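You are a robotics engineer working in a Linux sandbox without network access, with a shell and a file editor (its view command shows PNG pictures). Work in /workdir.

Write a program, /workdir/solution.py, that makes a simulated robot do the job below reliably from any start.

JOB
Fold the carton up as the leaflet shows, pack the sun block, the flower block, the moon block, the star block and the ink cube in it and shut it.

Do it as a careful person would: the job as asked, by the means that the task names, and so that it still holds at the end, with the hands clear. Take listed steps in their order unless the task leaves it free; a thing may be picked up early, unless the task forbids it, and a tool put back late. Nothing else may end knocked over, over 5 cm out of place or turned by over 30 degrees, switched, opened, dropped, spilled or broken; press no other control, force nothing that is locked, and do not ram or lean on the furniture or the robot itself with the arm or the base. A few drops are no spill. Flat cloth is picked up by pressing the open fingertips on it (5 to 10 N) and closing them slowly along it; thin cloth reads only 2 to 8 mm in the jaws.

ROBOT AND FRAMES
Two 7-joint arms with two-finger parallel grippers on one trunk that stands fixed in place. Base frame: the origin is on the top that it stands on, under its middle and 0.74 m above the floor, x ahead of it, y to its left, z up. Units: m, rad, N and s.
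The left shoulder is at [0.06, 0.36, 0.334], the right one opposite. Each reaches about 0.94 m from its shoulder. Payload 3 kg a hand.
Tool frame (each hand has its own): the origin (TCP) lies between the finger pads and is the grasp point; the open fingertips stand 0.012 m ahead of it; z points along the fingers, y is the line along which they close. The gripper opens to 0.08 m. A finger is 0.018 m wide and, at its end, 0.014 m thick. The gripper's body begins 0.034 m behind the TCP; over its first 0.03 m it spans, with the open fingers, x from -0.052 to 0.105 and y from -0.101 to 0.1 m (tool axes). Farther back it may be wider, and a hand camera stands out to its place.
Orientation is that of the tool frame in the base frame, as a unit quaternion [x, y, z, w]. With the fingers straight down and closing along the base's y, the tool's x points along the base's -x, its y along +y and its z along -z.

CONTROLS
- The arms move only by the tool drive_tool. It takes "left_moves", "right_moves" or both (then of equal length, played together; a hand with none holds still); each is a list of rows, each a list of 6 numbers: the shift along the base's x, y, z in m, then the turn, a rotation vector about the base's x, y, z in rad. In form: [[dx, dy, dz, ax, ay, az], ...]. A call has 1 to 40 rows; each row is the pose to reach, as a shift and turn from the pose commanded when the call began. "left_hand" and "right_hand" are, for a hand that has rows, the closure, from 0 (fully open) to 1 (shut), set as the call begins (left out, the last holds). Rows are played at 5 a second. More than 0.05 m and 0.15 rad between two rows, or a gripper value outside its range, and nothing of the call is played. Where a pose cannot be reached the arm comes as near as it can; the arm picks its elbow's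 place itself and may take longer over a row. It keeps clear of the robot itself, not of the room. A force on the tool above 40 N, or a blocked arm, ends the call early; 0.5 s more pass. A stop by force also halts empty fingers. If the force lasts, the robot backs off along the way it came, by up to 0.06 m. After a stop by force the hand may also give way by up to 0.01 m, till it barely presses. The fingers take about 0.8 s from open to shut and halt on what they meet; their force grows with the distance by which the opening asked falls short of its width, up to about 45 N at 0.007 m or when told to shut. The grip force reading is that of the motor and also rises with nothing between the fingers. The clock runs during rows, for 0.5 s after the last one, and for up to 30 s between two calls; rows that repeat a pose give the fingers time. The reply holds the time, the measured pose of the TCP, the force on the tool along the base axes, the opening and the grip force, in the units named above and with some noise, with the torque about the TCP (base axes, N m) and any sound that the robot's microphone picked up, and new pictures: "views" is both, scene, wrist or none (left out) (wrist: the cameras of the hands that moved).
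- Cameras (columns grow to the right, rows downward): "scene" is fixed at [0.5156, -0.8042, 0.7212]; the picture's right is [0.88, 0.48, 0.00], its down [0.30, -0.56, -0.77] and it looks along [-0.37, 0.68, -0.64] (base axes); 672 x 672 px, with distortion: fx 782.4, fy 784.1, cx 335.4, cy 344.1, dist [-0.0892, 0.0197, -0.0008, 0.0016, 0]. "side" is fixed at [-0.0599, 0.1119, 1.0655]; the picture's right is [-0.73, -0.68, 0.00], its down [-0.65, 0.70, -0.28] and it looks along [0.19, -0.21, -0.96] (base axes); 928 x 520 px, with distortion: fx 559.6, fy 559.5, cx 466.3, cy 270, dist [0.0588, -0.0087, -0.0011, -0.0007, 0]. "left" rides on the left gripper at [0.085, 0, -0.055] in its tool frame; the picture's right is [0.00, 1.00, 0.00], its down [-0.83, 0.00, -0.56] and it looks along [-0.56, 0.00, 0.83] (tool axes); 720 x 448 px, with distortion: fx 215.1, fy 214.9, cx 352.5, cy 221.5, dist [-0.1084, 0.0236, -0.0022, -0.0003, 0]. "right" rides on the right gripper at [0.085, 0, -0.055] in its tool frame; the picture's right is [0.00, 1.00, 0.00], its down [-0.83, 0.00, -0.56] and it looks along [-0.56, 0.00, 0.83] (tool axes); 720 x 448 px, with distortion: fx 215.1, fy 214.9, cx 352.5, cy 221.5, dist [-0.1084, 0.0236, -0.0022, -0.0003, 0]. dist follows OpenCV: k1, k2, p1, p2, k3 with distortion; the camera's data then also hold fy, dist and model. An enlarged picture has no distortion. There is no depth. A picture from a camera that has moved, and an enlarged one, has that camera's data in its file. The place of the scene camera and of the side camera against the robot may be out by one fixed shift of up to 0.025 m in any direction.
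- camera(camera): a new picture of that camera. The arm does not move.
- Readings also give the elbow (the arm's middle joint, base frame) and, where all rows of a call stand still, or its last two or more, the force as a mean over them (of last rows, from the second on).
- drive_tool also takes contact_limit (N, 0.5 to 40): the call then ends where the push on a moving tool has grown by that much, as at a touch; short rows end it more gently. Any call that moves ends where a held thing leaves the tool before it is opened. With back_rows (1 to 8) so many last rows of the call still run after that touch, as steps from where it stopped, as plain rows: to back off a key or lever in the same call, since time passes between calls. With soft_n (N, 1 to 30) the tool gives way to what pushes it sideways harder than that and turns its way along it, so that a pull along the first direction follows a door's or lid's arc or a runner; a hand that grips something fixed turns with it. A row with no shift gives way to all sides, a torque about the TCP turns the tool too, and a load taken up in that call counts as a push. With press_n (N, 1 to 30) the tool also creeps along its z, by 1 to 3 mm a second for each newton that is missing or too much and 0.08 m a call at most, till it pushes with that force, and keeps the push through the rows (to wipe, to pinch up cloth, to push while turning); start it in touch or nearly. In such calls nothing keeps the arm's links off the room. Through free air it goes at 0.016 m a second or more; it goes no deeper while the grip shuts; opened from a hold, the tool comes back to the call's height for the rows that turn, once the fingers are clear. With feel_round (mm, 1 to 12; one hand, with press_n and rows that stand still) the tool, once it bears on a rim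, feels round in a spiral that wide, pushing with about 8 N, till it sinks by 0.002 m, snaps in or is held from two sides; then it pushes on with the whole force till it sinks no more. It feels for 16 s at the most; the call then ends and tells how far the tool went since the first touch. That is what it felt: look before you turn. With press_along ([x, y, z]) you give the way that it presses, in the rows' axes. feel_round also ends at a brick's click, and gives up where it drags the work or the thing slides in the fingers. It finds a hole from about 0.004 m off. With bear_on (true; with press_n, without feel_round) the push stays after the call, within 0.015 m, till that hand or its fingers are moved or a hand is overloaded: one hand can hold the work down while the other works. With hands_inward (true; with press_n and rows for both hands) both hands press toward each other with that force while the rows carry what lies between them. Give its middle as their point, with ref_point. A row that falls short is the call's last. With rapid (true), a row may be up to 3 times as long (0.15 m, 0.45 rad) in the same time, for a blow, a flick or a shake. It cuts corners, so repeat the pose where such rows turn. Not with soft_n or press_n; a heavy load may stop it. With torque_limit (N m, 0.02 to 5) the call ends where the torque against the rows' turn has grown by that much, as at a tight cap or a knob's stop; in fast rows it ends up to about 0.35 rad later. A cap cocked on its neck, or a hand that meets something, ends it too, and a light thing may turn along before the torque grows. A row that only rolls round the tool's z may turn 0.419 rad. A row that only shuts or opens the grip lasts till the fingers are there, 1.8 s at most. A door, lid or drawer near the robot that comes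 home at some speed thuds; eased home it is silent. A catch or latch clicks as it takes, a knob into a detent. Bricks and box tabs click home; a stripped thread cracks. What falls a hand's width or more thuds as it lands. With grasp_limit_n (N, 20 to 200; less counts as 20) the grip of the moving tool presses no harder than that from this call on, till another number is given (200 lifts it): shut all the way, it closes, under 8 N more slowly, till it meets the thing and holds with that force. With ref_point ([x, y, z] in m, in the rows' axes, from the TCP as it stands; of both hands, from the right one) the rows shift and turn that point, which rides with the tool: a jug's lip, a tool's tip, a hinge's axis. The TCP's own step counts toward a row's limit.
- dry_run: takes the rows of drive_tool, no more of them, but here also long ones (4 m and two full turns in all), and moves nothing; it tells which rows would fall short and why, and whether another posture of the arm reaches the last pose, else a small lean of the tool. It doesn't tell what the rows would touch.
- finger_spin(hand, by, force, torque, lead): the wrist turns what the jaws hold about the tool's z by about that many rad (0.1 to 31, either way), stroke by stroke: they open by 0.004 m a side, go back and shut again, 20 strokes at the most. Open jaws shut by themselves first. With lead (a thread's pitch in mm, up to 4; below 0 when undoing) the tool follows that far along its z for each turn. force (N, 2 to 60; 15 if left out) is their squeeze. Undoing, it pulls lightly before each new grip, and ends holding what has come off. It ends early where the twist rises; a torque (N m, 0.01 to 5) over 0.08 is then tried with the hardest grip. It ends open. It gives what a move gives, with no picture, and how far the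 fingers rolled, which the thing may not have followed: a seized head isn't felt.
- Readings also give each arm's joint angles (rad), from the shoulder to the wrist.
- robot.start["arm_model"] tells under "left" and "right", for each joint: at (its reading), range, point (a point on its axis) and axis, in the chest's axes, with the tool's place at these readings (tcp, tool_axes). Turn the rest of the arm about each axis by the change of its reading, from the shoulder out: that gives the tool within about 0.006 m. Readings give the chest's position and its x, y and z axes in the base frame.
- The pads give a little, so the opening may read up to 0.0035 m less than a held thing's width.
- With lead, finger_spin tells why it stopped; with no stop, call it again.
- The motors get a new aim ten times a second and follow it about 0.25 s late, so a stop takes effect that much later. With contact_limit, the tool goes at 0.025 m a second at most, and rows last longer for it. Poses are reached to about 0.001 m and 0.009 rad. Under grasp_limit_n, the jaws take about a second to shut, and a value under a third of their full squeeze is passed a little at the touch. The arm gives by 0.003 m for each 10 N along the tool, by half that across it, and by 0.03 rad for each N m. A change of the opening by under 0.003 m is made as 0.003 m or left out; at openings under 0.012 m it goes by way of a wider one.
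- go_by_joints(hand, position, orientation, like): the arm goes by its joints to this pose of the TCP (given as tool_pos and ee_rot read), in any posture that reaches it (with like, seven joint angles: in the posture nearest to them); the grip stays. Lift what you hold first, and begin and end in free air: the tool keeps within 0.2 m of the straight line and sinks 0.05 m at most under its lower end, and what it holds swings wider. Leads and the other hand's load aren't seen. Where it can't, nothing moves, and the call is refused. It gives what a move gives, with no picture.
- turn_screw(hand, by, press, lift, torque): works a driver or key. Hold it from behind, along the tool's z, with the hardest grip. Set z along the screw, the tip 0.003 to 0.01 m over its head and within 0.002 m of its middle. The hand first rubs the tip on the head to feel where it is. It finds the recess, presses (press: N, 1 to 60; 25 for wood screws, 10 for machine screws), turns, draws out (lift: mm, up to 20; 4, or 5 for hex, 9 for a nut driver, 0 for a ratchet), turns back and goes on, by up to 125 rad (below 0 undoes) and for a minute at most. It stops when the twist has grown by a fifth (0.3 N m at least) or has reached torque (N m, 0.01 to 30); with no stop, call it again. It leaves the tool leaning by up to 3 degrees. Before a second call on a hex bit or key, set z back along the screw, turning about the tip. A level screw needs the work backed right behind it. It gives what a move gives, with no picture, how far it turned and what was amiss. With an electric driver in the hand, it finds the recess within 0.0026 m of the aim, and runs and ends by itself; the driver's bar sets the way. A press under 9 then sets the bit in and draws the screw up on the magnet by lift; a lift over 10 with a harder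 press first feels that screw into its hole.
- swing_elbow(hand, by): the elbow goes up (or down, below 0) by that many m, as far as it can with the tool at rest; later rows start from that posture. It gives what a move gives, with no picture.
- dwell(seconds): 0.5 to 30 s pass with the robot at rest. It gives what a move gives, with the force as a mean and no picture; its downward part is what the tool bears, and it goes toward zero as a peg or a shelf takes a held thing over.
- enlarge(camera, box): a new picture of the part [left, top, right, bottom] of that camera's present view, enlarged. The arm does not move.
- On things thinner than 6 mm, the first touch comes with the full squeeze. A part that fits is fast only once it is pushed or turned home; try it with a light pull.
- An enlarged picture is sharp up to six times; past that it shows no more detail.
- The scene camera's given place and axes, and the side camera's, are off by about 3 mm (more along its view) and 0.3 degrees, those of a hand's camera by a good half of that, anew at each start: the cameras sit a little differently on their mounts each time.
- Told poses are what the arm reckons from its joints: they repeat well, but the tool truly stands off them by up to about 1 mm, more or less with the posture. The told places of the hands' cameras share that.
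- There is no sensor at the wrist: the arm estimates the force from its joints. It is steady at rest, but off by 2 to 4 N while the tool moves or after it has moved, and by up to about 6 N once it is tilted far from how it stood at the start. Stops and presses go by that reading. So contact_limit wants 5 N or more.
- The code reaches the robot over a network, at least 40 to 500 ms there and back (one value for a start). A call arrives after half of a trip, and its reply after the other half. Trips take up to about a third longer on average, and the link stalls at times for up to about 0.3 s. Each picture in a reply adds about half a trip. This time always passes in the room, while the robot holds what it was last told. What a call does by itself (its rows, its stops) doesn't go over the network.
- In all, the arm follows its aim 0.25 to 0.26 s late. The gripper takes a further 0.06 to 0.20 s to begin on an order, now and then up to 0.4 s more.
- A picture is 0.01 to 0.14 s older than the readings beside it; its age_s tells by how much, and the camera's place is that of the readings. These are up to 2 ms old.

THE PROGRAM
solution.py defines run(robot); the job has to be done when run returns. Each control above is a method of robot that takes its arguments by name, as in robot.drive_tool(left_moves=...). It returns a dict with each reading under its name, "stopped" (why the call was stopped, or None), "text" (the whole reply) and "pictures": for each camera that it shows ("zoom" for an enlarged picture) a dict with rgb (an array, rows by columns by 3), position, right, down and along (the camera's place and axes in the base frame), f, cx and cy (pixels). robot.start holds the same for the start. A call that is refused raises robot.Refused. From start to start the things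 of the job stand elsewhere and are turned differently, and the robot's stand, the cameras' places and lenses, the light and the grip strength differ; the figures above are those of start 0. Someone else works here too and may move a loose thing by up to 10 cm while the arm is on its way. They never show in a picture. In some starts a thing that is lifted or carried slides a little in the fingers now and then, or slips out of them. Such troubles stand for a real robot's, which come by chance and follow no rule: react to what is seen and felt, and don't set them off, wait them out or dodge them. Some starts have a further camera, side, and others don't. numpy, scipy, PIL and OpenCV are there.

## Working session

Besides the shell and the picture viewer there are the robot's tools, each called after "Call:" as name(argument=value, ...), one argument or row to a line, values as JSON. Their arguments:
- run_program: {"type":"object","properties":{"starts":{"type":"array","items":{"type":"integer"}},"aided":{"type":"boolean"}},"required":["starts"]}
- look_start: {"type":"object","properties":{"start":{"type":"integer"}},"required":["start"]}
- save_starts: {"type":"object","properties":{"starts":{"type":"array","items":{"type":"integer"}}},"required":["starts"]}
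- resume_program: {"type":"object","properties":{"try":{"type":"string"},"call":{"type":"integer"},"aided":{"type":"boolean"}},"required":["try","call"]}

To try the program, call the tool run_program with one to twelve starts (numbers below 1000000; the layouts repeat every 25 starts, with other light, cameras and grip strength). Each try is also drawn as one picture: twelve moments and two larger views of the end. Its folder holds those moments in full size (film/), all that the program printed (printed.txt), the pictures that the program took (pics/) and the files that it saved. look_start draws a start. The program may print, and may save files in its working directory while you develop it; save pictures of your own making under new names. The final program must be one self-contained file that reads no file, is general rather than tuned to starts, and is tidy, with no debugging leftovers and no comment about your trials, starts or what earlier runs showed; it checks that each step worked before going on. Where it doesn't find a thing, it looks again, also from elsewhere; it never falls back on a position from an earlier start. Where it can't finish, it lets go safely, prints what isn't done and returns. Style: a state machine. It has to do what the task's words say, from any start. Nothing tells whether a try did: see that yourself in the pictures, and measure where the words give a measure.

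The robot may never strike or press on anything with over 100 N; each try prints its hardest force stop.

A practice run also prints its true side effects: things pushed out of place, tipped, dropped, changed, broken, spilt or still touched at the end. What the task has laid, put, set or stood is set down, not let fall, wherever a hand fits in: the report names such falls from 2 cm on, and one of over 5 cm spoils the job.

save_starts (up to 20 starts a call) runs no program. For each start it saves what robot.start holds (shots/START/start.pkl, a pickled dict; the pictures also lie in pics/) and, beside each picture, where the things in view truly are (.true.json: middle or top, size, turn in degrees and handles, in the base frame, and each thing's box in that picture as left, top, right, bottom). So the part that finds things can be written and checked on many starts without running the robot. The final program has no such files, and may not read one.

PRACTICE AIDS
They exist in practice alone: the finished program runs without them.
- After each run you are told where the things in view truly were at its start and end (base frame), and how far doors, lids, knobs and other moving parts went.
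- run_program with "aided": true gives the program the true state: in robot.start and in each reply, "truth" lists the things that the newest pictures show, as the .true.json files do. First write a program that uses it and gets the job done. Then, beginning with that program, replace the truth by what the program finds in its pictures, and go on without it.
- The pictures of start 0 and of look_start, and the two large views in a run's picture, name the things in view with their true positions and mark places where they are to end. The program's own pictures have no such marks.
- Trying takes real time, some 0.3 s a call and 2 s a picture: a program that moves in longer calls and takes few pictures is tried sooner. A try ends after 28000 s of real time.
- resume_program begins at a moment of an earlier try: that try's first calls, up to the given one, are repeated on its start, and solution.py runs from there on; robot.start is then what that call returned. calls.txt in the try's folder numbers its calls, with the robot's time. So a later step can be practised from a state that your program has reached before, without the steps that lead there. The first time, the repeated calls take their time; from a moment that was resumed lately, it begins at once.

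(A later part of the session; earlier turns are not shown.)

```bash
cd /workdir; for f in dev/s1.py dev/s2.py dev/s3.py dev/s4.py dev/e19.py; do echo "#### $f"; cat $f; done
```

```text
#### dev/s1.py
HAND={1:'left',-1:'right'}
class X: pass
def rep(x,cam='right'): x.b.note(x.r.enlarge(camera=cam,box=[60,40,660,413])); x.b.carton()
def sides(x):
    b=x.b; robot=x.r; dz=x.dz={1:0,-1:0}
    x.B=Box(0.2443,-0.093,-165)
    def P(s,u,z,lean=0,v=20): return x.B.pose((s*u,v,z+dz[s]),0,(-s*9.5,0),lean,0 if s>0 else 180)
    b.go(left=[P(1,136,100)],right=[(np.array([0.5,-0.05,0.38]),down(200)),P(-1,136,300)],grip={'left':0.4,'right':0.4})
    def both(seq,**kw): return b.go(left=[P(1,*a) for a in seq],right=[P(-1,*a) for a in seq],hold=1,**kw)
    both([(136,6)])
    both([(136,-2)],step=0.002,tag='touch')
    for s,h in HAND.items(): dz[s]=(b.pose(h)[0][2]-TIP)*1000
    both([(136,0.3,-3),(132,0.3,-3),(130,0,-3),(128,-0.3,-3),(128,6,-3)],step=0.003,tag='edge')
    x.B=Box(0.24,-0.135,180)
    both([(128,6,-3)],step=0.01,turn=0.05,tag='carried')
    def gap(): return (b.pose('right')[0][0]-b.pose('left')[0][0])*1000
    both([(128,13,-3)],step=0.003); g0=gap()
    for u in (124,122,120,118,116.5):
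        both([(u,13,-3)],step=0.002,tag=f'sq {u}'); print('shrunk',g0-gap())
        if g0-gap()>2.5: break
    def dig(t,pre,lean=-3):
        t=np.radians(t); r=48.5-pre; return (81.8+r*np.cos(t)+0.7*np.sin(t),1.5+r*np.sin(t)-0.7*np.cos(t),lean)
    both([dig(20,7),dig(25,6.5),dig(30,6),dig(35,6),dig(42,6)],step=0.003,tag='42')
    both([dig(35,5),dig(28,3),dig(22,0),dig(20,-5),(134,4,0),(127.5,6,0)],step=0.005,tag='seat')
    def arc(t,pre,lean=0):
        t=np.radians(t); return (81.8+48.5*np.cos(t)+1.5*np.sin(t)-pre, min(39,48.5*np.sin(t)-10),lean)
    def over(t,r=38):
        a=np.radians(t); k=(t-90)/60
        return (81.8+r*np.cos(a)+1.5*np.sin(a),1.5+r*np.sin(a)-1.5*np.cos(a),15*min(1,k*1.2))
    def one(s,seq,**kw): return b.go(**{HAND[s]:[P(s,*a) for a in seq]},hold=1,**kw)
    for s in (-1,1):
        one(s,[arc(25,3),arc(30,4),arc(38,4),arc(45,3)]+[arc(t,2) for t in (55,65,75,90)],step=0.005,tag='90')
        one(s,[over(t) for t in (105,115,125,133,141)],step=0.007,tag='over'); rep(x)
        robot.dwell(seconds=10)
        one(s,[over(t) for t in (125,115,105,95)]+[(96,39,0)],step=0.01,tag='off')
        if s<0: one(s,[(96,20,10),(96,9,18),(84.8,9,18)],step=0.007,tag='low stop')
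        rep(x)
    b.go(left=P(1,100,80),right=P(-1,100,80,10),tag='up'); rep(x)
FING=np.array([[sx*w,sy*t,TIP-h] for sx in (1,-1) for sy in (1,-1) for h,w,t in ((0.0005,0.0093,0.013),(0.016,0.0095,0.014),(0.021,0.01,0.018),(0.026,0.0103,0.022),(0.031,0.0107,0.0255))])
def ear_pose(x,s,e,phi,r=40,z=20,off=0,up=0):
    B=x.B; a=np.radians(phi); d=np.array([-s*np.sin(a),e*np.cos(a),0]); n=np.array([s*np.cos(a),e*np.sin(a),0])
    az=e*s*(phi if s>0 else min(phi,70 if e<0 else 50))
    along=np.interp(phi,[0,45,90],[(12,6,0),(23,17,10)][e>0]) if s>0 else 0
    L=4*n-along*d
    R=down(B.yaw+az,np.linalg.norm(L),B.yaw+np.degrees(np.arctan2(L[1],L[0])))
    Q=FING@R.T@B.C*1000; zt=z-Q[:,2].min(); Q[:,2]+=zt
    k=Q[Q[:,2]<50]; w=np.exp(-(k@n)/1.5); c=(k*w[:,None]).sum(0)/w.sum()
    p=np.array([s*82,e*68,0])+(r-c@d)*d+(1.5+off-(k@n).min())*n
    return B.W(p[0],p[1],zt+up),R
def hold_wall(x,s,v,az,z=32):
    b=x.b; h=HAND[s]
    b.go(**{h:[x.B.pose((s*84,v,80),az)]},grip={h:0.55})
    b.go(**{h:[x.B.pose((s*84,v,z),az)]},step=0.015)
    b.go(**{h:[x.B.pose((s*82,v,z),az)]},grip={h:1},hold=4)
    b.go(**{h:[x.B.pose((s*82,v,z-2),az)]},hold=1,tag='held')
def free_wall(x,s):
    b=x.b; h=HAND[s]
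    b.by(h,[0,0,0.002],grip={h:0.6},hold=3); b.by(h,[0,0,0.05])
def ear(x,s,e,top=156,log=False,off=14):
    b=x.b; h=HAND[-e]
    def E(phi,**k): return ear_pose(x,s,e,phi,**k)
    b.go(**{h:[E(0,off=off,up=42)]},grip={h:1})
    b.go(**{h:[E(0,off=off)]},step=0.015)
    for a,c in ((0,45),(45,90),(90,125),(125,top)) if log else ((0,top),):
        b.go(**{h:[E(p) for p in np.linspace(a,c,2+int(c-a)//12)]},step=0.01,hold=1,tag=f'ear {c}'); rep(x,h)
    x.r.dwell(seconds=10)
    if log: b.go(**{h:[E(p) for p in np.linspace(top-10,120,3)]},step=0.012,hold=1,tag='ear 120'); rep(x,h)
    b.go(**{h:[E(p) for p in np.linspace(120 if log else top-10,80,6)]+[E(75,off=4),E(75,off=4,up=42)]},step=0.012,hold=1,tag='ear off'); rep(x,h)
#### dev/s2.py
def press(x,h,uv,az,n=6):
    b=x.b
    b.go(**{h:[x.B.pose((*uv,62),az)]},grip={h:0})
    b.go(**{h:[x.B.pose((*uv,8),az)]},step=0.02)
    b.go(**{h:[x.B.pose((*uv,3-n),az)]},step=0.002,hold=1,tag='press')
def shift(x):
    b=x.b; B=x.B
    W=lambda p,az:(np.array(p),down(az))
    b.go(right=[W((0.42,-0.16,0.12),200)])
    b.go(left=[W((0.2,-0.08,0.1),170),W((0.28,0.04,0.12),140),W((0.42,0.27,0.2),120)],grip={'left':0})
    b.go(right=[W((0.3,0,0.1),240),W((0.18,0.085,0.08),270)],grip={'right':0})
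    b.go(right=[W((0.18,0.085,0.016),270)],step=0.02)
    b.go(right=[W((0.18,0.165,0.016),270)],step=0.008,tag='tray'); b.go(right=[W((0.18,0.155,0.016),270),W((0.19,0.13,0.1),270)],views='wrist')
    hold_wall(x,-1,20,90)
    x.B=Box(0.275,-0.02,180)
    b.go(right=x.B.pose((-82,20,33),90),step=0.01,hold=1,tag='shifted'); rep(x)
    free_wall(x,-1)
def ears(x):
    b=x.b; B=x.B
    press(x,'right',(-35,155),90)
    ear(x,-1,-1,log=True)
    ear(x,1,-1,log=True)
    b.go(right=B.pose((-35,155,62),90))
    press(x,'left',(-28,-155),-90)
    ear(x,-1,1)
    ear(x,1,1,off=26)
    b.go(right=[*[B.pose((u,50,z),170,(0,0),15,270) for u,z in ((116,64),(116,38),(91,38),(104,38),(104,64))]],step=0.012,tag='near wall'); rep(x)
    b.go(left=B.pose((-40,-170,62),-90))
#### dev/s3.py
def front1(x):
    b=x.b; B=x.B
    def G(z,u=-82): return B.pose((u,42,z),90,(0,0),20,90)
    b.go(right=[B.pose((0,42,70),120,(0,0),10,270),G(66,-86)],grip={'right':0.55})
    b.go(right=[G(32,-86)],step=0.015); b.go(right=[G(32)],grip={'right':1},hold=4)
    L=103.6; B=x.B=Box(0.262,-0.03,180)
    def F(th,pre,lam,h=12):
        t=np.radians(th); l=np.radians(lam)
        return B.pose((-55,-72.4-L*np.cos(t)-1.5*np.sin(t)+h*np.sin(l)+pre,1.5+L*np.sin(t)-h*np.cos(l)),-90,(-9.5,0),lam,-90)
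    b.go(left=F(9,-14,15),right=G(46),grip={'left':1},step=0.01,hold=1,tag='lifted'); rep(x,'left')
    b.go(left=F(9,3.5,15),step=0.003,hold=1,tag='seat'); rep(x,'left')
    b.go(left=[F(13,4,15),F(18,4,15)],right=[G(38),G(29.5)],step=0.003,hold=1,tag='18'); rep(x,'left')
    b.go(left=[F(t,3,15) for t in (25,32,40)],step=0.006,hold=1,tag='40'); rep(x,'left')
    b.both=1
    for a in ((50,2,12),(60,2,8),(70,1,5),(75,1,4),(80,1,3),(85,1,3),(90,0,3)):
        b.go(left=F(*a),step=0.006,hold=1,tag=str(a[0])); print(b.last['right_ft_torque'])
        if a[0] in (70,80,90): rep(x,'left')
    def T(ps,r=42):
        a=np.radians(ps); return B.pose((-45,-72.4+r*np.sin(a)-1.5*np.cos(a),50+r*np.cos(a)+1.5*np.sin(a)),-90,(-9.5,0),3+ps/6,-90)
    for ps in (15,30,60,90):
        b.go(left=[T(ps-10),T(ps)],step=0.006,hold=1,tag=f'top {ps}'); rep(x,'left')
    x.r.dwell(seconds=5)
    b.go(left=[T(p) for p in (70,50,30,10)]+[F(t,-3,10) for t in (80,65,50)],step=0.012,hold=1,tag='off'); rep(x,'left')
def front2(x):
    b=x.b; B=x.B=Box(0.265,-0.07,180); b.both=0
    def Q(v,z,y,lam,u=10): return B.pose((u,v,z),0,(0,y),lam,-90)
    sg=np.sign((down(B.yaw)@[0,1,0])@(B.C@[0,1,0]))
    w=46
    b.go(left=[Q(-125,85,sg*(w/2+14),6)],right=B.pose((-82,44,31.5),90,(0,0),26,90),grip={'left':1-w/80}); rep(x,'left')
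    def T(ps,r=42):
        a=np.radians(ps); return Q(-72.4+r*np.sin(a)-1.5*np.cos(a),50+r*np.cos(a)+1.5*np.sin(a),sg*(w/2+14),12)
    b.go(left=[Q(-108,78,sg*(w/2+14),12),Q(-85,87,sg*(w/2+14),12)]+[T(p) for p in (15,30,45,60,75)],step=0.008,hold=1,tag='75'); rep(x,'left')
    b.go(left=[Q(-31,54,sg*w/2,12),Q(-30,44,sg*w/2,12)],step=0.005,hold=1,tag='in'); rep(x,'left')
    b.go(left=[Q(-29.5,30,sg*w/2,12)],step=0.005,hold=1,tag='down'); rep(x,'left')
    b.go(right=B.pose((-82,44,33),90,(0,0),26,90),grip={'right':0.6},hold=3)
    b.go(right=[B.pose((-82,60,66),90,(0,0),26,90),B.pose((-82,130,80),90,(0,0),10,90)])
    for w,z in ((36,25),(28,21),(20,18),(13,16)):
        b.go(left=Q(-74.4,z,-sg*w/2,0),grip={'left':1-w/80},step=0.005,hold=2,tag=f'w {w}'); rep(x,'left')
    b.go(left=Q(-74.4,16,-sg*4.5,0),grip={'left':1},hold=4,tag='shut'); rep(x,'left')
    b.go(left=Q(-69,16,0,0),grip={'left':0.6},hold=3); b.go(left=Q(-69,80,0,0),tag='free'); rep(x,'left')
def front3(x):
    b=x.b; B=x.B
    for z in (56,51,49,47,45):
        b.go(left=B.pose((0,-68,z),0),grip={'left':1},step=0.01 if z>55 else 0.002,hold=3,tag=f'top {z}')
        if z<50: rep(x,'left')
    b.go(left=B.pose((0,-68,70),0)); rep(x,'left')
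#### dev/s4.py
def about(B,pose,vz,deg):
    "turn a pose about the carton's u axis through (v,z); deg>0 lifts the front"
    Q=rot(B.C[:,0],-deg); c=B.W(0,*vz); return (c+Q@(pose[0]-c),Q@pose[1])
def lidpt(psi,r,h=0):
    a=np.radians(psi); return 71.5+r*np.cos(a)-h*np.sin(a),1.5+r*np.sin(a)+h*np.cos(a)
def rock(x,top=75):
    b=x.b; B=x.B
    b.by('left',[0,0.03,0.16])
    b.joints('left',np.array([0.2,0.68,0.36]),down(235),like=[-1.2,-0.5,0,2.6,0,1.0,0])
    b.go(right=B.pose((-82,60,200),90))
    def G(z,B,l=33): return B.pose((-82,-33,z),90,(0,0),l,270)
    b.joints('right',*G(150,B,15),like=[0.8,0,0,2.5,0,0.7,-0.7])
    b.go(right=G(70,B),grip={'right':0.65})
    b.go(right=G(31,B),step=0.015); b.go(right=G(31,B),grip={'right':1},hold=4)
    B=x.B=Box(0.255,-0.04,185); P=G(31,B)
    b.go(right=[P]+[about(B,P,(71.5,1.5),a) for a in np.linspace(0,top,12)[1:]],step=0.012,hold=2,tag='rock'); rep(x)
    x.r.dwell(seconds=10); b.cam('scene')
    b.go(right=[about(B,P,(71.5,1.5),a) for a in np.linspace(top,0,12)[1:]],step=0.015,hold=2,tag='back'); rep(x)
    B=x.B=Box(0.235,-0.03,205); P=G(31,B)
    b.go(right=P,step=0.01,turn=0.06,hold=1)
    b.go(right=P,grip={'right':0.65},hold=3); b.go(right=G(80,B)); b.cam('scene'); b.carton()
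def twist(x):
    b=x.b; B=x.B
    def F(psi,d,r=15,u=-45):
        v,z=lidpt(psi,182.2); a=np.radians(d); return B.pose((u,v+r*np.cos(a),z+r*np.sin(a)),0,(0,0),90-d,90)
    b.go(right=[B.pose((-60,60,170),45),F(31,90,90),F(31,62,65)],grip={'right':0}); b.cam('scene'); b.cam('right')
    b.go(right=F(31,62),step=0.015); b.go(right=F(31,62),grip={'right':1},hold=4,tag='pinched'); rep(x)
    d0=62
    for psi,d in ((31,90),(31,120),(30,148)):
        b.go(right=[F(psi,a) for a in np.linspace(d0,d,5)[1:]],turn=0.1,hold=1,tag=f'twist {d}'); d0=d; b.cam('scene'); rep(x)
    x.r.dwell(seconds=10)
    b.go(right=[F(31,a) for a in np.linspace(148,105,5)[1:]],turn=0.1,hold=1)
    b.go(right=F(31,105),grip={'right':0.3},hold=3); b.go(right=F(31,105,70)); b.cam('scene'); rep(x)
def pack(x):
    b=x.b; B=x.B=Box(0.237,-0.03,205)
    spots=[(-28,44),(-28,8),(28,8),(-28,-28),(28,-28)]
    b.joints('left',np.array([0.02,0.68,0.36]),down(270),like=[-1.7,-0.6,0,2.6,0,1.2,0])
    b.go(right=[B.pose((-20,60,170),45)])
    for (px,py),(u,v) in zip([(0.282,0.213),(0.221,0.213),(0.16,0.211)],spots):
        W=lambda z:(np.array([px,py,z+TIP]),down(271))
        b.go(right=[W(0.09),W(0.035)],grip={'right':0.4}); b.go(right=W(0.011),step=0.012)
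        b.go(right=W(0.011),grip={'right':1},hold=4,tag='grip')
        b.go(right=[W(0.085),B.pose((u,v,85),90)]); b.go(right=B.pose((u,v,10.5),90),step=0.015,hold=1,tag='set')
        b.go(right=B.pose((u,v,10.5),90),grip={'right':0.52},hold=2); b.go(right=B.pose((u,v,85),90))
    b.cam('right'); b.carton()
def over(x):
    b=x.b; B=x.B
    def G(z,l=15): return B.pose((-82,-42,z),270,(0,0),l,270)
    def Pp(psi,gap=0,u=-40):
        v,z=lidpt(psi,182.2); return B.pose((u,v+11+gap,z-18),90)
    b.go(right=[B.pose((-40,100,170),90),B.pose((-40,250,160),90),Pp(32,14)],grip={'right':1})
    b.joints('left',np.array([0.38,0.3,0.3]),down(170),like=[0,-0.5,0,2.6,0,1.0,0])
    b.joints('left',*G(160,0),like=[0.6,0.2,0,2.6,0,0.3,-0.5])
    b.go(left=G(70),grip={'left':0.65}); b.go(left=G(31),step=0.015); b.go(left=G(31),grip={'left':1},hold=4,tag='held')
    b.go(right=[Pp(a) for a in (32,40,50,60,70,80,88)],step=0.015,hold=1,tag='88'); b.cam('scene'); rep(x)
    def Q(psi,d=115,u=-10,lean=10):
        a=np.radians(psi); return B.pose((u,71.5+d*np.cos(a)+1.5*np.sin(a),50.5+d*np.sin(a)-1.5*np.cos(a)),90,(-9.5,0),lean,90)
    for a in (100,112):
        b.go(right=[Q(a-6),Q(a)],step=0.015,hold=1,tag=f'lid {a}'); b.cam('scene'); rep(x)
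    x.Q=Q

def over2(x):
    b=x.b; B=x.B
    def K(psi,dv=0,u=-10):
        a=np.radians(psi); return B.pose((u,71.5+133.3*np.cos(a)+dv,52+133.3*np.sin(a)),90)
    b.go(right=[K(118,27),K(118,1)],step=0.006,hold=1,tag='on top'); rep(x)
    def G(v,z,l): return B.pose((-82,v,z),270,(0,0),l,270)
    b.go(left=G(-42,31,15),grip={'left':0.7},hold=3); rep(x)
    b.go(left=[G(-46,58,22),G(-110,75,15),G(-150,130,0)],step=0.015); rep(x)
    for a in (130,145,160):
        b.go(right=[K(a-7,1),K(a,1)],step=0.01,hold=1,tag=f'lid {a}'); rep(x)
    b.cam('scene'); x.r.dwell(seconds=10)
    b.go(right=[K(a,3) for a in (150,140,130,120,110)]+[B.pose((-10,60,200),90)],step=0.015,hold=1,tag='off'); rep(x); b.cam('scene')
#### dev/e19.py
def run(robot):
    x=X(); x.r=robot; b=x.b=Bot(robot)
    sides(x); shift(x); ears(x); front1(x); front2(x); front3(x); rock(x); twist(x); pack(x); over(x); over2(x)
```

```bash
cd /workdir; for f in dev/kin.py dev/aik.py dev/box.py dev/rob.py dev/st.py dev/t7.py dev/fake.py dev/replay.py; do echo "#### $f"; cat $f; done
```

```text
#### dev/kin.py
import numpy as np, cv2
from scipy.spatial.transform import Rotation as Rot
np.set_printoptions(precision=3,suppress=True,linewidth=200)
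def unit(v):
    v=np.asarray(v,float); return v/np.linalg.norm(v)
def rot(axis,deg): return Rot.from_rotvec(unit(axis)*np.radians(deg)).as_matrix()
def frame(z,x):
    z=unit(z); x=unit(np.asarray(x,float)-z*(z@x)); return np.c_[x,np.cross(z,x),z]
UP=np.array([0,0,1.])
def down(az,lean=0,lean_az=None):
    a=np.radians(az); R=frame([0,0,-1],[np.cos(a),np.sin(a),0])
    if lean:
        b=np.radians(az if lean_az is None else lean_az); R=rot([-np.sin(b),np.cos(b),0],lean)@R
    return R
DH=[(0,0.333,0),(0,0,-90),(0,0.316,90),(0.0825,0,90),(-0.0825,0.384,-90),(0,0,90),(0.088,0,90)]
LO=np.array([-2.862,-1.728,-2.862,-3.037,-2.862,0.0175,-2.862]); HI=np.array([2.862,1.728,2.862,-0.105,2.862,3.717,2.862])
BASE={'left':np.array([0.06,0.36,0.001]),'right':np.array([0.06,-0.36,0.001])}
def toq(h,j):
    s=-1 if h=='left' else 1
    return np.array([s*j[0],j[1],s*j[2],-j[3],J5*s*j[4],np.pi-j[5],s*j[6]+np.pi/4])
def toj(h,q):
    s=-1 if h=='left' else 1
    return np.array([s*q[0],q[1],s*q[2],-q[3],J5*s*q[4],np.pi-q[5],s*(q[6]-np.pi/4)])
J5=1
_F=[]
for a,d,al in DH:
    c,s=np.cos(np.radians(al)),np.sin(np.radians(al))
    _F.append(np.array([[1,0,0,a],[0,c,-s,-s*d],[0,s,c,c*d],[0,0,0,1.]]))
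_T=np.eye(4); _T[:3,:3]=rot(UP,135); _T[2,3]=0.207
def fk(h,q):
    T=np.eye(4); T[:3,3]=BASE[h]; out=[T]
    for i in range(7):
        c,s=np.cos(q[i]),np.sin(q[i])
        T=T@_F[i]@np.array([[c,-s,0,0],[s,c,0,0],[0,0,1,0],[0,0,0,1.]]); out.append(T)
    out.append(T@_T); return out
def rv(R):
    v=np.array([R[2,1]-R[1,2],R[0,2]-R[2,0],R[1,0]-R[0,1]])/2; s=np.linalg.norm(v); c=(np.trace(R)-1)/2
    return v*np.arctan2(s,c)/s if s>1e-9 else v
def jac(F):
    z=np.array([T[:3,2] for T in F[1:8]]); p=np.array([T[:3,3] for T in F[1:8]])
    return np.r_[np.cross(z,F[8][:3,3]-p).T,z.T]
def ik(h,p,R,q,it=60,lim=True):
    q=q.copy()
    for k in range(it):
        F=fk(h,q); e=np.r_[p-F[8][:3,3],rv(R@F[8][:3,:3].T)]
        if np.linalg.norm(e)<1e-5: return q,True
        J=jac(F); d=J.T@np.linalg.solve(J@J.T+1e-4*np.eye(6),e)
        q=q+d*min(1,0.4/np.abs(d).max())
        if lim: q=np.clip(q,LO,HI)
    return q,np.linalg.norm(e)<1e-3
def cap(a,b,r,r2=None):
    a,b=np.array(a,float),np.array(b,float); n=max(1,int(np.ceil(np.linalg.norm(b-a)/(0.6*r)))); r2=r if r2 is None else r2
    return [[*(a+(b-a)*k/n),r+(r2-r)*k/n] for k in range(n+1)]
def box(x,y,z,r):
    g=[np.linspace(a+r,b-r,max(1,int(np.ceil((b-a-2*r)/r))+1)) if b-a>2*r else [(a+b)/2] for a,b in (x,y,z)]
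    return [[i,j,k,r*1.1] for i in g[0] for j in g[1] for k in g[2]]
SPH=[cap((0,0,0.03),(0,0,0.1),0.072,0.062)+cap((-0.1,0.04,0.03),(-0.1,-0.04,0.03),0.055)+cap((-0.05,0.03,0.04),(-0.05,-0.03,0.04),0.055),
 cap((0,0,-0.17),(0,-0.02,-0.09),0.057)+cap((0,-0.02,-0.09),(0,-0.075,0),0.057)+cap((0,-0.075,0),(0,-0.03,0),0.057),
 cap((0,0,0.03),(0,0,0.075),0.057)+cap((0,0,0.075),(0,-0.09,0.02),0.057)+cap((0,-0.09,0.02),(0,-0.17,0),0.057),
 cap((0,0,-0.11),(0.02,0.01,-0.06),0.057)+cap((0.02,0.01,-0.06),(0.0825,0.056,0),0.057),
 cap((0,0,0.057),(-0.06,0.06,0.015),0.057)+cap((-0.06,0.06,0.015),(-0.0825,0.11,0),0.057)+cap((0,0,0.057),(0,0,0.02),0.057),
 cap((0,0,-0.25),(0,0.01,-0.2),0.057)+cap((0,0.03,-0.18),(0,0.085,-0.09),0.045,0.035)+cap((0,0.085,-0.09),(0,0.08,0),0.035,0.05)+cap((0,0.08,0),(0,0.05,0),0.048),
 cap((0,0,0.008),(0.088,0.01,0),0.05,0.046)+cap((0.088,0.038,0),(0.088,-0.03,0),0.046),
 cap((0,0,0.06),(0,0,0.1),0.045)+cap((0.02,0.02,0.08),(0.045,0.045,0.085),0.026),
 box((-0.022,0.022),(-0.102,0.102),(-0.1,-0.034),0.02)+cap((0,-0.07,-0.1),(0,0.07,-0.1),0.028)+box((-0.054,-0.022),(-0.02,0.02),(-0.09,-0.04),0.015)+[[0.085,0,-0.055,0.022]]+cap((0.085,0,-0.06),(0.03,0,-0.11),0.008)]
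SPH=[np.array(s) for s in SPH]
def fingers(w): return np.array(sum([cap((0,s*(w/2+0.007),0.004),(0,s*(w/2+0.015),-0.034),0.009,0.012) for s in (1,-1)],[]))
def spheres(h,q,w=0.0):
    F=fk(h,q); out=[]
    for i,(T,S) in enumerate(zip(F+[F[8]],SPH+[fingers(w)])): out.append(np.c_[S[:,:3]@T[:3,:3].T+T[:3,3],S[:,3],np.full(len(S),i)])
    return np.vstack(out)
MAST=np.array(cap((0,0,0.01),(0,0,0.05),0.048)+cap((-0.09,0.012,0.093),(0.06,0.012,0.093),0.017)+cap((-0.09,-0.012,0.093),(0.06,-0.012,0.093),0.017)+cap((-0.003,0,0.1),(-0.175,0,0.9),0.018))
def dist(A,B):
    D=np.linalg.norm(A[:,None,:3]-B[None,:,:3],axis=2)-A[:,None,3]-B[None,:,3]
    i,j=np.unravel_index(D.argmin(),D.shape); return D[i,j],i,j
def project(c,P):
    d=np.asarray(P)-np.array(c['position']); z=d@np.array(c['along']); x=d@np.array(c['right'])/z; y=d@np.array(c['down'])/z
    if 'dist' in c:
        k1,k2,p1,p2,k3=c['dist']; r2=x*x+y*y; g=1+k1*r2+k2*r2**2+k3*r2**3
        x,y=x*g+2*p1*x*y+p2*(r2+2*x*x), y*g+p1*(r2+2*y*y)+2*p2*x*y
    return c['cx']+c['f']*x, c['cy']+c.get('fy',c['f'])*y, z

def family(h,p,R,n=14,seed=0):
    "postures along the self-motion that reach the pose (elbow-up ones)"
    az=np.arctan2(*(p-BASE[h])[1::-1]); out=[]
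    for q3 in np.linspace(-1.5,1.5,7):
      for q7 in (-2,0.8,2.6):
        q,ok=ik(h,p,R,np.array([az-q3*0.7,0.3,q3,-2.4,0,2.6,q7]),it=40)
        if not ok or any(np.abs(q-x).max()<0.25 for x in out): continue
        out.append(q)
        for sg in (1,-1):
            x=q.copy(); prev=None
            for k in range(60):
                N=np.linalg.svd(jac(fk(h,x)))[2][-1]
                N=N*sg if prev is None else N*np.sign(N@prev); prev=N
                x,ok=ik(h,p,R,x+0.2*N,it=8,lim=False)
                if not ok or (x<LO).any() or (x>HI).any() or any(np.abs(x-y).max()<0.06 for y in out): break
                out.append(x)
    return out
def leaflet(S,foot=0.31,y0=-0.5,y1=0.1):
    "clearance to a board that leans back 30 deg from x=foot"
    d=(foot-S[:,0])*0.866+S[:,2]*0.5; s=(S[:,0]-foot)*0.5+S[:,2]*0.866
    ds=np.maximum(s-0.306,0); dy=np.maximum(np.maximum(y0-S[:,1],S[:,1]-y1),0)
    out=np.sqrt(np.maximum(d,0)**2+ds**2+dy**2); out=np.where((d<0)&(ds==0)&(dy==0),d,np.where(d<0,np.hypot(ds,dy),out))
    return (out-S[:,3]).min()
def solo(h,q,w=0,foot=0.31):
    S=spheres(h,q,w); L=S[:,4]; o='left' if h=='right' else 'right'
    m=S[L>=2]
    c=dict(mast=dist(m,MAST)[0],own=min(dist(S[L>=6],S[L<=2])[0],dist(S[L==5],S[L<=1])[0]),wrist=dist(S[L>=8],S[L==5])[0]+0.02,leaf=leaflet(m,foot),table=(S[(L>=3)&(L<9),2]-S[(L>=3)&(L<9),3]).min()+0.01,
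           lim=min((q-LO).min(),(HI-q).min())*0.2,obase=dist(m,np.array([[*BASE[o][:2],z,0.075] for z in (0.03,0.1,0.17,0.25,0.33)]))[0])
    return S,c
def best(h,p,R,w=0,foot=0.31,top=12):
    r=[(min(c.values()),q,S,c) for q in family(h,p,R) for S,c in [solo(h,q,w,foot)]]
    r.sort(key=lambda x:-x[0]); return r[:top]
def fmt(c): return ' '.join(f'{k}={v*1000:.0f}' for k,v in c.items() if v<0.04)
def pair(L,Rr,foot=0.31,show=True):
    A=best('left',*L,foot=foot,top=25); B=best('right',*Rr,foot=foot,top=25); res=None
    for a in A:
        for b in B:
            if res and min(a[0],b[0],0.05)<res[0]-0.002: continue
            d,i,j=dist(a[2],b[2]); sc=min(a[0],b[0],d,0.05)+0.05*min(d,0.05)+0.01*(a[0]+b[0])
            if not res or sc>res[0]: res=(sc,d,int(a[2][i,4]),int(b[2][j,4]),a,b)
    if show:
        if res: print(f'  score {res[0]*1000:.0f} arms={res[1]*1000:.0f}(L{res[2]},R{res[3]}) L[{fmt(res[4][3])}] R[{fmt(res[5][3])}]',np.round(toj('left',res[4][1]),2).tolist(),np.round(toj('right',res[5][1]),2).tolist())
        else: print('  none',len(A),len(B))
    return res
#### dev/aik.py
from kin import *
from kin import _F,_T
def Rz(q):
    c,s=np.cos(q),np.sin(q); T=np.zeros(np.shape(q)+(4,4)); T[...,0,0]=c;T[...,1,1]=c;T[...,0,1]=-s;T[...,1,0]=s;T[...,2,2]=1;T[...,3,3]=1; return T
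def inv(T):
    o=np.zeros_like(T); R=np.swapaxes(T[...,:3,:3],-1,-2); o[...,:3,:3]=R; o[...,:3,3]=-(R@T[...,:3,3,None])[...,0]; o[...,3,3]=1; return o
L24=np.hypot(0.316,0.0825); L46=np.hypot(0.384,0.0825); A0=np.arctan2(0.316,0.0825)+np.arctan2(0.384,0.0825)
def aik(h,p,R,n=72):
    E=np.eye(4); E[:3,:3]=R; E[:3,3]=p-BASE[h]
    q7=np.linspace(LO[6],HI[6],n); T6=E@inv(_T)@inv(_F[6]@Rz(q7))
    S=np.array([0,0,0.333]); v=S-T6[:,:3,3]; d=np.linalg.norm(v,axis=1)
    c=(L24**2+L46**2-d*d)/(2*L24*L46); ok=np.abs(c)<1; q4=np.arccos(np.clip(c,-1,1))+A0-2*np.pi
    s5=(inv(_F[2]@_F[3]@Rz(q4)@_F[4])@np.array([0,0,0,1.]))[:,:3]
    s6=np.einsum('nij,ni->nj',T6[:,:3,:3],v); r=np.hypot(s6[:,0],s6[:,1]); ph=np.arctan2(s6[:,0],s6[:,1])
    c=s5[:,2]/r; ok&=np.abs(c)<1; out=[]
    for sg in (1,-1):
        q6=(ph+sg*np.arccos(np.clip(c,-1,1))+1.3)%(2*np.pi)-1.3
        T5=T6@inv(_F[5]@Rz(q6)); s=np.einsum('nij,ni->nj',T5[:,:3,:3],v)
        q5=(np.arctan2(s5[:,1],s5[:,0])-np.arctan2(s[:,1],s[:,0])+np.pi)%(2*np.pi)-np.pi
        M=(T5@inv(_F[3]@Rz(q4)@_F[4]@Rz(q5)))[:,:3,:3]
        for s2 in (1,-1):
            q2=s2*np.arccos(np.clip(M[:,2,2],-1,1)); q1=np.arctan2(s2*M[:,1,2],s2*M[:,0,2]); q3=np.arctan2(s2*M[:,2,1],-s2*M[:,2,0])
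            Q=np.c_[q1,q2,q3,q4,q5,q6,q7]; out.append(Q[ok&(Q>LO).all(1)&(Q<HI).all(1)])
    return np.vstack(out)
def fks(h,Q):
    T=np.tile(np.eye(4),(len(Q),1,1)); T[:,:3,3]=BASE[h]; out=[T]
    for i in range(7): T=T@_F[i]@Rz(Q[:,i]); out.append(T)
    out.append(T@_T); return out
def sph(h,Q,w=0):
    F=fks(h,Q); P=[];r=[];L=[]
    for i,(T,S) in enumerate(zip(F+[F[8]],SPH+[fingers(w)])):
        P.append(np.einsum('nij,kj->nki',T[:,:3,:3],S[:,:3])+T[:,None,:3,3]); r.append(S[:,3]); L+=[i]*len(S)
    return np.concatenate(P,1).astype('f4'),np.concatenate(r).astype('f4'),np.array(L)
def dd(A,ra,B,rb):
    D=(A*A).sum(-1)[...,:,None]+(B*B).sum(-1)[...,None,:]-2*A@np.swapaxes(B,-1,-2)
    return (np.sqrt(np.maximum(D,0))-ra[:,None]-rb[None,:]).min((-1,-2))
def leaf(P,r,foot,y0=-0.5,y1=0.1):
    d=(foot-P[...,0])*0.866+P[...,2]*0.5; s=(P[...,0]-foot)*0.5+P[...,2]*0.866
    e=np.hypot(np.maximum(s-0.306,0),np.maximum(np.maximum(y0-P[...,1],P[...,1]-y1),0))
    return (np.where(e>0,np.hypot(np.maximum(d,0),e),d)-r).min(-1)
MY=np.diag([1,-1,1.])
def post(h,p,R,w=0,foot=0.31,n=72,nat=True):
    mir=h=='left'
    if mir: p=MY@p; R=MY@R@MY
    Q=aik('right',p,R,n)
    if nat: Q=Q[(np.abs(Q[:,2])<0.9)&(np.abs(Q[:,4])<1.2)]
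    if not len(Q): return None
    P,r,L=sph('right',Q,w)
    if mir: P[...,1]*=-1
    m=L>=2; o='left' if h=='right' else 'right'
    OB=np.array([[*BASE[o][:2],z] for z in (0.03,0.1,0.17,0.25,0.33)],'f4'); t=(L>=3)&(L<9)
    c=dict(mast=dd(P[:,m],r[m],MAST[:,:3].astype('f4'),MAST[:,3]),own=np.minimum(dd(P[:,L>=6],r[L>=6],P[:,L<=2],r[L<=2]),dd(P[:,L==5],r[L==5],P[:,L<=1],r[L<=1])),
      wrist=dd(P[:,L>=8],r[L>=8],P[:,L==5],r[L==5])+0.02,leaf=leaf(P[:,m],r[m],foot)+0.01,table=(P[:,t,2]-r[t]).min(1)+0.01,lim=np.minimum(Q-LO,HI-Q).min(1)*0.2+0.01,obase=dd(P[:,m],r[m],OB,np.full(5,0.072)))
    s=np.min(list(c.values()),0); i=np.argsort(-s)
    return dict(s=s[i],Q=Q[i],P=P[i],r=r,L=L,c={k:v[i] for k,v in c.items()})
def why(a,i): return ' '.join(f'{k}={v[i]*1000:.0f}' for k,v in a['c'].items() if v[i]<0.035)
def pair2(Lp,Rp,foot=0.31,show=True,top=14):
    A=post('left',*Lp,foot=foot); B=post('right',*Rp,foot=foot)
    if A is None or B is None:
        if show: print('  none',A is None,B is None)
        return -1
    def sub(a):
        k=np.where(a['s']>=min(a['s'][0],0.02)-0.005)[0]; k=k[np.argsort(a['Q'][k,2])]; return k[np.unique(np.linspace(0,len(k)-1,top).astype(int))]
    ia,ib=sub(A),sub(B); ma=A['L']>=2; mb=B['L']>=1
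    D=dd(A['P'][ia][:,None,ma],A['r'][ma],B['P'][ib][None,:,mb],B['r'][mb])
    sc=np.minimum(np.minimum(D,A['s'][ia,None]),B['s'][None,ib]); i,j=np.unravel_index((np.minimum(sc,0.04)-0.002*(np.abs(A['Q'][ia,2])[:,None]+np.abs(B['Q'][ib,2])[None])).argmax(),sc.shape)
    if show: print(f"  score {sc[i,j]*1000:.0f} arms={D[i,j]*1000:.0f} L[{why(A,ia[i])}] R[{why(B,ib[j])}]",np.round(toj('right',A['Q'][ia[i]]),2).tolist(),np.round(toj('right',B['Q'][ib[j]]),2).tolist())
    return sc[i,j]
if __name__=='__main__':
    p=np.array([0.3,-0.1,0.03]); R=down(195,10); Q=aik('right',p,R); F=fks('right',Q)[8]; print(len(Q),np.abs(F[:,:3,3]-p).max(),np.abs(F[:,:3,:3]-R).max())
    import sys
    xs=np.arange(0.0,0.42,0.03)
    for h,az,lean,la in (('right',180,0,0),('right',270,0,0),('right',90,0,0),('right',0,0,0),('right',180,20,45),('right',270,20,270),('left',90,0,0),('left',270,0,0)):
        print(h,az,lean,la); print('      '+' '.join(f'{x*100:4.0f}' for x in xs))
        for y in np.arange(0.06,-0.37,-0.04):
            row=[]
            for x in xs:
                a=post(h,np.array([x,y,0.03]),down(az,lean,la),foot=1,n=48); row.append('   .' if a is None or a['s'][0]<0 else f"{min(a['s'][0],0.099)*1000:4.0f}")
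            print(f'{y*100:5.0f} '+' '.join(row))
#### dev/box.py
from aik import *
TIP=0.0131
class Box:
    def __init__(s,x,y,yaw): s.o=np.array([x,y,0.]); s.yaw=yaw; s.C=rot(UP,yaw)
    def W(s,u,v,z): return s.o+s.C@np.array([u,v,z])*0.001
    def pose(s,uvz,az,pt=(0,0),lean=0,lean_az=None):
        R=down(s.yaw+az,lean,None if lean_az is None else s.yaw+lean_az)
        return (s.W(*uvz)-R@np.array([pt[0]*0.001,pt[1]*0.001,TIP]),R)
def chk(jl,jr,wl=0,wr=0):
    A=spheres('right',toq('right',np.array(jl)),wl); A[:,1]*=-1; B=spheres('right',toq('right',np.array(jr)),wr); d,i,j=dist(A,B); print(f'{d*1000:.0f} L{A[i,4]:.0f} R{B[j,4]:.0f}',A[i,:3],B[j,:3], 'mast',dist(A[A[:,4]>1],MAST)[0].round(3))
#### dev/rob.py
from box import *
_cache={}
def nat(h,p,R,w=0,foot=0.43,j3=(-0.25,0.0,0.35)):
    "postures at several elbow swivels"
    a=post(h,p,R,w,foot,n=200)
    if a is None: return None
    k=[]
    for t in j3:
        d=np.abs(a['Q'][:,2]-t)+(a['Q'][:,1]<-0.9)*9; i=d.argmin()
        if d[i]<0.2: k.append(i)
    if len(k)<2: return None
    return dict(s=a['s'][k],Q=a['Q'][k],P=a['P'][k],r=a['r'],L=a['L'],c={n:v[k] for n,v in a['c'].items()})
def two(A,B):
    if A is None or B is None: return -0.099
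    ma=A['L']>=2; mb=B['L']>=1
    D=dd(A['P'][:,None,ma],A['r'][ma],B['P'][None,:,mb],B['r'][mb])
    return min(np.median(D),np.median(A['s']),np.median(B['s']))
def ear(B,s,e,phi,az,lean=0,la=0,r=42):
    a=np.radians(phi); d=np.array([-s*np.sin(a),e*np.cos(a)]); n=np.array([s*np.cos(a),e*np.sin(a)])
    p=np.array([s*84,e*68])+r*d+13*n
    return B.pose((*p,32),az,(0,0),lean,la)
#### dev/st.py
from rob import *
def info(a):
    if a is None: return 'NONE'
    i=np.argsort(a['s'])[len(a['s'])//2]; q=toj('right',a['Q'][len(a['s'])//2])
    return f"{why(a,i)} q={np.round(q,1).tolist()}".replace(', ',',')
def ck(name,L=None,R=None,wl=0,wr=0,foot=0.42):
    A=nat('left',*L,w=wl,foot=foot) if L else None; B=nat('right',*R,w=wr,foot=foot) if R else None
    s=''
    if A is not None and B is not None:
        ma=A['L']>=2; mb=B['L']>=1
        s=f"arms={np.median(dd(A['P'][:,None,ma],A['r'][ma],B['P'][None,:,mb],B['r'][mb]))*1000:.0f}"
    print(name,s,'L['+info(A)+']' if L else '','R['+info(B)+']' if R else '')
def lidpt(psi,r,h=0):
    a=np.radians(psi); return 71.5+r*np.cos(a)-h*np.sin(a),1.5+r*np.sin(a)+h*np.cos(a)
#### dev/t7.py
from st import *
import itertools
def sc(L,R,foot=0.435):
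    return two(nat('left',*L,foot=foot),nat('right',*R,foot=foot))
for cx,cy,yaw in ((0.275,-0.07,195),(0.275,-0.07,180),(0.275,-0.04,165),(0.28,-0.03,150),(0.28,-0.03,120),(0.3,-0.0,90)):
    B=Box(cx,cy,yaw); res=[]
    for al,ar in itertools.product((0,90,180,270),repeat=2):
        if al%180!=ar%180: continue
        o=[]
        for u,v,z,l in ((130,70,140,8),(88,40,130,18),(86,-15,68,18)):
            o.append(round(1000*sc(B.pose((u,v,z),al,(0,0),l,0),B.pose((-u,v,z),ar,(0,0),l,180))))
        res.append((min(o),al,ar,o))
    res.sort(reverse=True); print(cx,cy,yaw,res[:4],flush=True)
for cx,cy,yaw in ((0.275,-0.07,195),(0.275,-0.1,195),(0.275,-0.07,185)):
    B=Box(cx,cy,yaw); print('==',cx,cy,yaw)
    for l in (25,33):
      for az in (90,270):
        ck(f'hold {l} {az}',L=B.pose((-82,-36,31),az,(0,0),l,270),R=B.pose((-40,0,163),90,(0,0),10,90),foot=0.435)
    ck('start',R=B.pose((-60,251,80),90),foot=0.435)
#### dev/fake.py
"kinematic stand-in for the robot: checks clearances of solution.py offline"
import sys,os; sys.path.insert(0,'/workdir'); sys.path.insert(0,'/workdir/dev')
from box import *
from tape import load
class Refused(Exception): pass
def arm(h,q,w):
    S=spheres('right',q,w)
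    if h=='left': S[:,1]*=-1
    return S
class Fake:
    Refused=Refused
    def __init__(s,o,n,foot=0.42):
        s.start=o; s.q={h:toq('right',np.array(o[h+'_joint angles'])) for h in ('left','right')}; s.w={h:o[h+'_opening'] for h in s.q}; s.n=n; s.foot=foot; s.t=o['t']
    def tcp(s,h):
        F=fk('right',s.q[h])[8]; M=MY if h=='left' else np.eye(3); return M@F[:3,3],M@F[:3,:3]@M
    def reply(s,text=''):
        o={'t':round(s.t,1),'stopped':None,'text':text,'pictures':{},'truth':[]}
        for h in s.q:
            p,R=s.tcp(h); o.update({h+'_tool_pos':list(p),h+'_ee_rot':list(Rot.from_matrix(R).as_quat()),h+'_wrist_force':[0,0,0],h+'_ft_torque':[0,0,0],h+'_opening':s.w[h],h+'_grasp_force':0,h+'_joint angles':list(toj('right',s.q[h]))})
        return o
    def margins(s,moved):
        S={h:arm(h,s.q[h],s.w[h]) for h in s.q}; c={}
        d,i,j=dist(S['left'],S['right']); c[f'arms']=(d,f'L{S["left"][i,4]:.0f}R{S["right"][j,4]:.0f}')
        for h in moved:
            A=S[h]; L=A[:,4]; m=A[L>=2]; q=s.q[h]; l=np.minimum(q-LO,HI-q); t=A[(L>=3)&(L<9)]
            c[h[0]+' mast']=(dist(m,MAST)[0],''); c[h[0]+' own']=(min(dist(A[L>=6],A[L<=2])[0],dist(A[L==5],A[L<=1])[0],dist(A[L>=8],A[L==5])[0]+0.02),'')
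            c[h[0]+' leaf']=(leaf(m[:,:3],m[:,3],s.foot,y1=0.2)+0.01,''); c[h[0]+' table']=((t[:,2]-t[:,3]).min()+0.012,''); c[h[0]+' lim']=(l.min()*0.3,f'J{l.argmin()+1}')
        return c
    def solve(s,h,p,R):
        M=MY if h=='left' else np.eye(3); q,ok=ik('right',M@p,M@R@M,s.q[h],lim=False); s.q[h]=q; return ok
    def report(s,cs,moved,what):
        bad=[]
        for k in cs[0]:
            i=int(np.argmin([c[k][0] for c in cs])); d,x=cs[i][k]
            if d<0.022: bad.append(f'{k} {d*1000:.0f}{x}@{i}/{len(cs)}')
        if bad or '-v' in sys.argv: print(s.n,what,' '.join(f'{h[0]}={np.round(s.tcp(h)[0]*1000).astype(int).tolist()} q={toj("right",s.q[h]).round(1).tolist()}' for h in moved).replace(', ',','),'|','; '.join(bad))
    def drive_tool(s,**kw):
        s.n+=1; moved=[h for h in s.q if h+'_moves' in kw]; P={h:s.tcp(h) for h in moved}; cs=[]
        for h in moved:
            if h+'_hand' in kw: s.w[h]=0.08*(1-kw[h+'_hand'])
        for i in range(len(kw[moved[0]+'_moves'])):
            for h in moved:
                r=np.array(kw[h+'_moves'][i])
                if not s.solve(h,P[h][0]+r[:3],Rot.from_rotvec(r[3:]).as_matrix()@P[h][1]): print(s.n,'IK fails',h,i)
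            cs.append(s.margins(moved)); s.t+=0.2
        s.t+=0.6; s.report(cs,moved,''); return s.reply()
    def go_by_joints(s,hand,position,orientation,like=None):
        s.n+=1; M=MY if hand=='left' else np.eye(3); Q=aik('right',M@np.array(position),M@Rot.from_quat(orientation).as_matrix()@M,720)
        ref=s.q[hand] if like is None else toq('right',np.array(like)); q=Q[np.linalg.norm(Q-ref,axis=1).argmin()]; q0=s.q[hand]; cs=[]
        for t in np.linspace(0,1,16): s.q[hand]=q0+(q-q0)*t; cs.append(s.margins([hand]))
        s.report(cs,[hand],'joints'); return s.reply()
    def __getattr__(s,name):
        def call(**kw):
            s.n+=1; o=s.reply(); o['pictures']={kw.get('camera','x'):{},'zoom':{}}; s.t+=kw.get('seconds',0); return o
        return call
if __name__=='__main__':
    src=open('/workdir/solution.py').read(); os.makedirs('/tmp/fk',exist_ok=True); os.chdir('/tmp/fk'); g={}; exec(compile(src,'solution.py','exec'),g)
    if g['_RESUME']:
        T=load(g['_RESUME'][0].split('/')[-2][:3]); n=g['_RESUME'][1]; o=[e[2] for e in T[:n+1] if 'left_tool_pos' in e[2]][-1]
    else: n=0; o=dict(load(sys.argv[1])[0][2]); o['pictures']={}
    g['_Tape']._pack=lambda s,o:{}
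    g['run'](Fake(o,n)); L=open('log.txt').read().split('=== live')[-1]
    print('\n'.join(l for l in L.split('\n') if 'gap' in l or 'REPLAY' in l)); print(L[L.find('Traceback'):] if 'Traceback' in L else 'end')
#### dev/replay.py

# ---- practice only: record replies, replay the first calls of an earlier try ----
import pickle as _pk, os as _os, traceback as _tb
_inner=run
class _Tape:
    def __init__(s,robot):
        s._r=robot; s._n=0; s.Refused=robot.Refused; s._old=[]; s._f=open('tape.pkl','wb')
        if _RESUME:
            with open(_RESUME[0],'rb') as f:
                s._old=[_pk.load(f) for _ in range(_RESUME[1]+1)]
            s.start=s._unpack(s._old[0][2]); _pk.dump(s._old[0],s._f)
        else:
            s.start=robot.start; _pk.dump(('start',{},s._pack(robot.start)),s._f)
    def _pack(s,o):
        o=dict(o)
        if o.get('pictures'): o['pictures']={k:{**c,'rgb':cv2.imencode('.png',c['rgb'])[1].tobytes()} for k,c in o['pictures'].items()}
        return o
    def _unpack(s,o):
        o=dict(o)
        if o.get('pictures'): o['pictures']={k:{**c,'rgb':cv2.imdecode(np.frombuffer(c['rgb'],'u1'),1)} for k,c in o['pictures'].items()}
        return o
    def __getattr__(s,name):
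        def call(**kw):
            s._n+=1
            if s._n<len(s._old):
                e=s._old[s._n]; _pk.dump(e,s._f); s._f.flush()
                if e[0]!=name: print('REPLAY MISMATCH',s._n,e[0],name); raise SystemExit
                for k in ('left_moves','right_moves'):
                    if (k in kw)!=(k in e[1]) or k in kw and np.abs(np.array(kw[k][-1])-e[1][k][-1]).max()>3e-4: print('REPLAY DIFFERS',s._n,k)
                if s._n==len(s._old)-1: print('=== live from here')
                if 'refused' in e[2]: raise s.Refused(e[2]['refused'])
                return s._unpack(e[2])
            try: o=getattr(s._r,name)(**kw)
            except s.Refused as x:
                _pk.dump((name,kw,{'refused':str(x)}),s._f); s._f.flush(); raise
            _pk.dump((name,kw,s._pack(o)),s._f); s._f.flush(); return o
        return call
def run(robot):
    try: _inner(_Tape(robot))
    except SystemExit: pass
    except Exception: print(_tb.format_exc())
```

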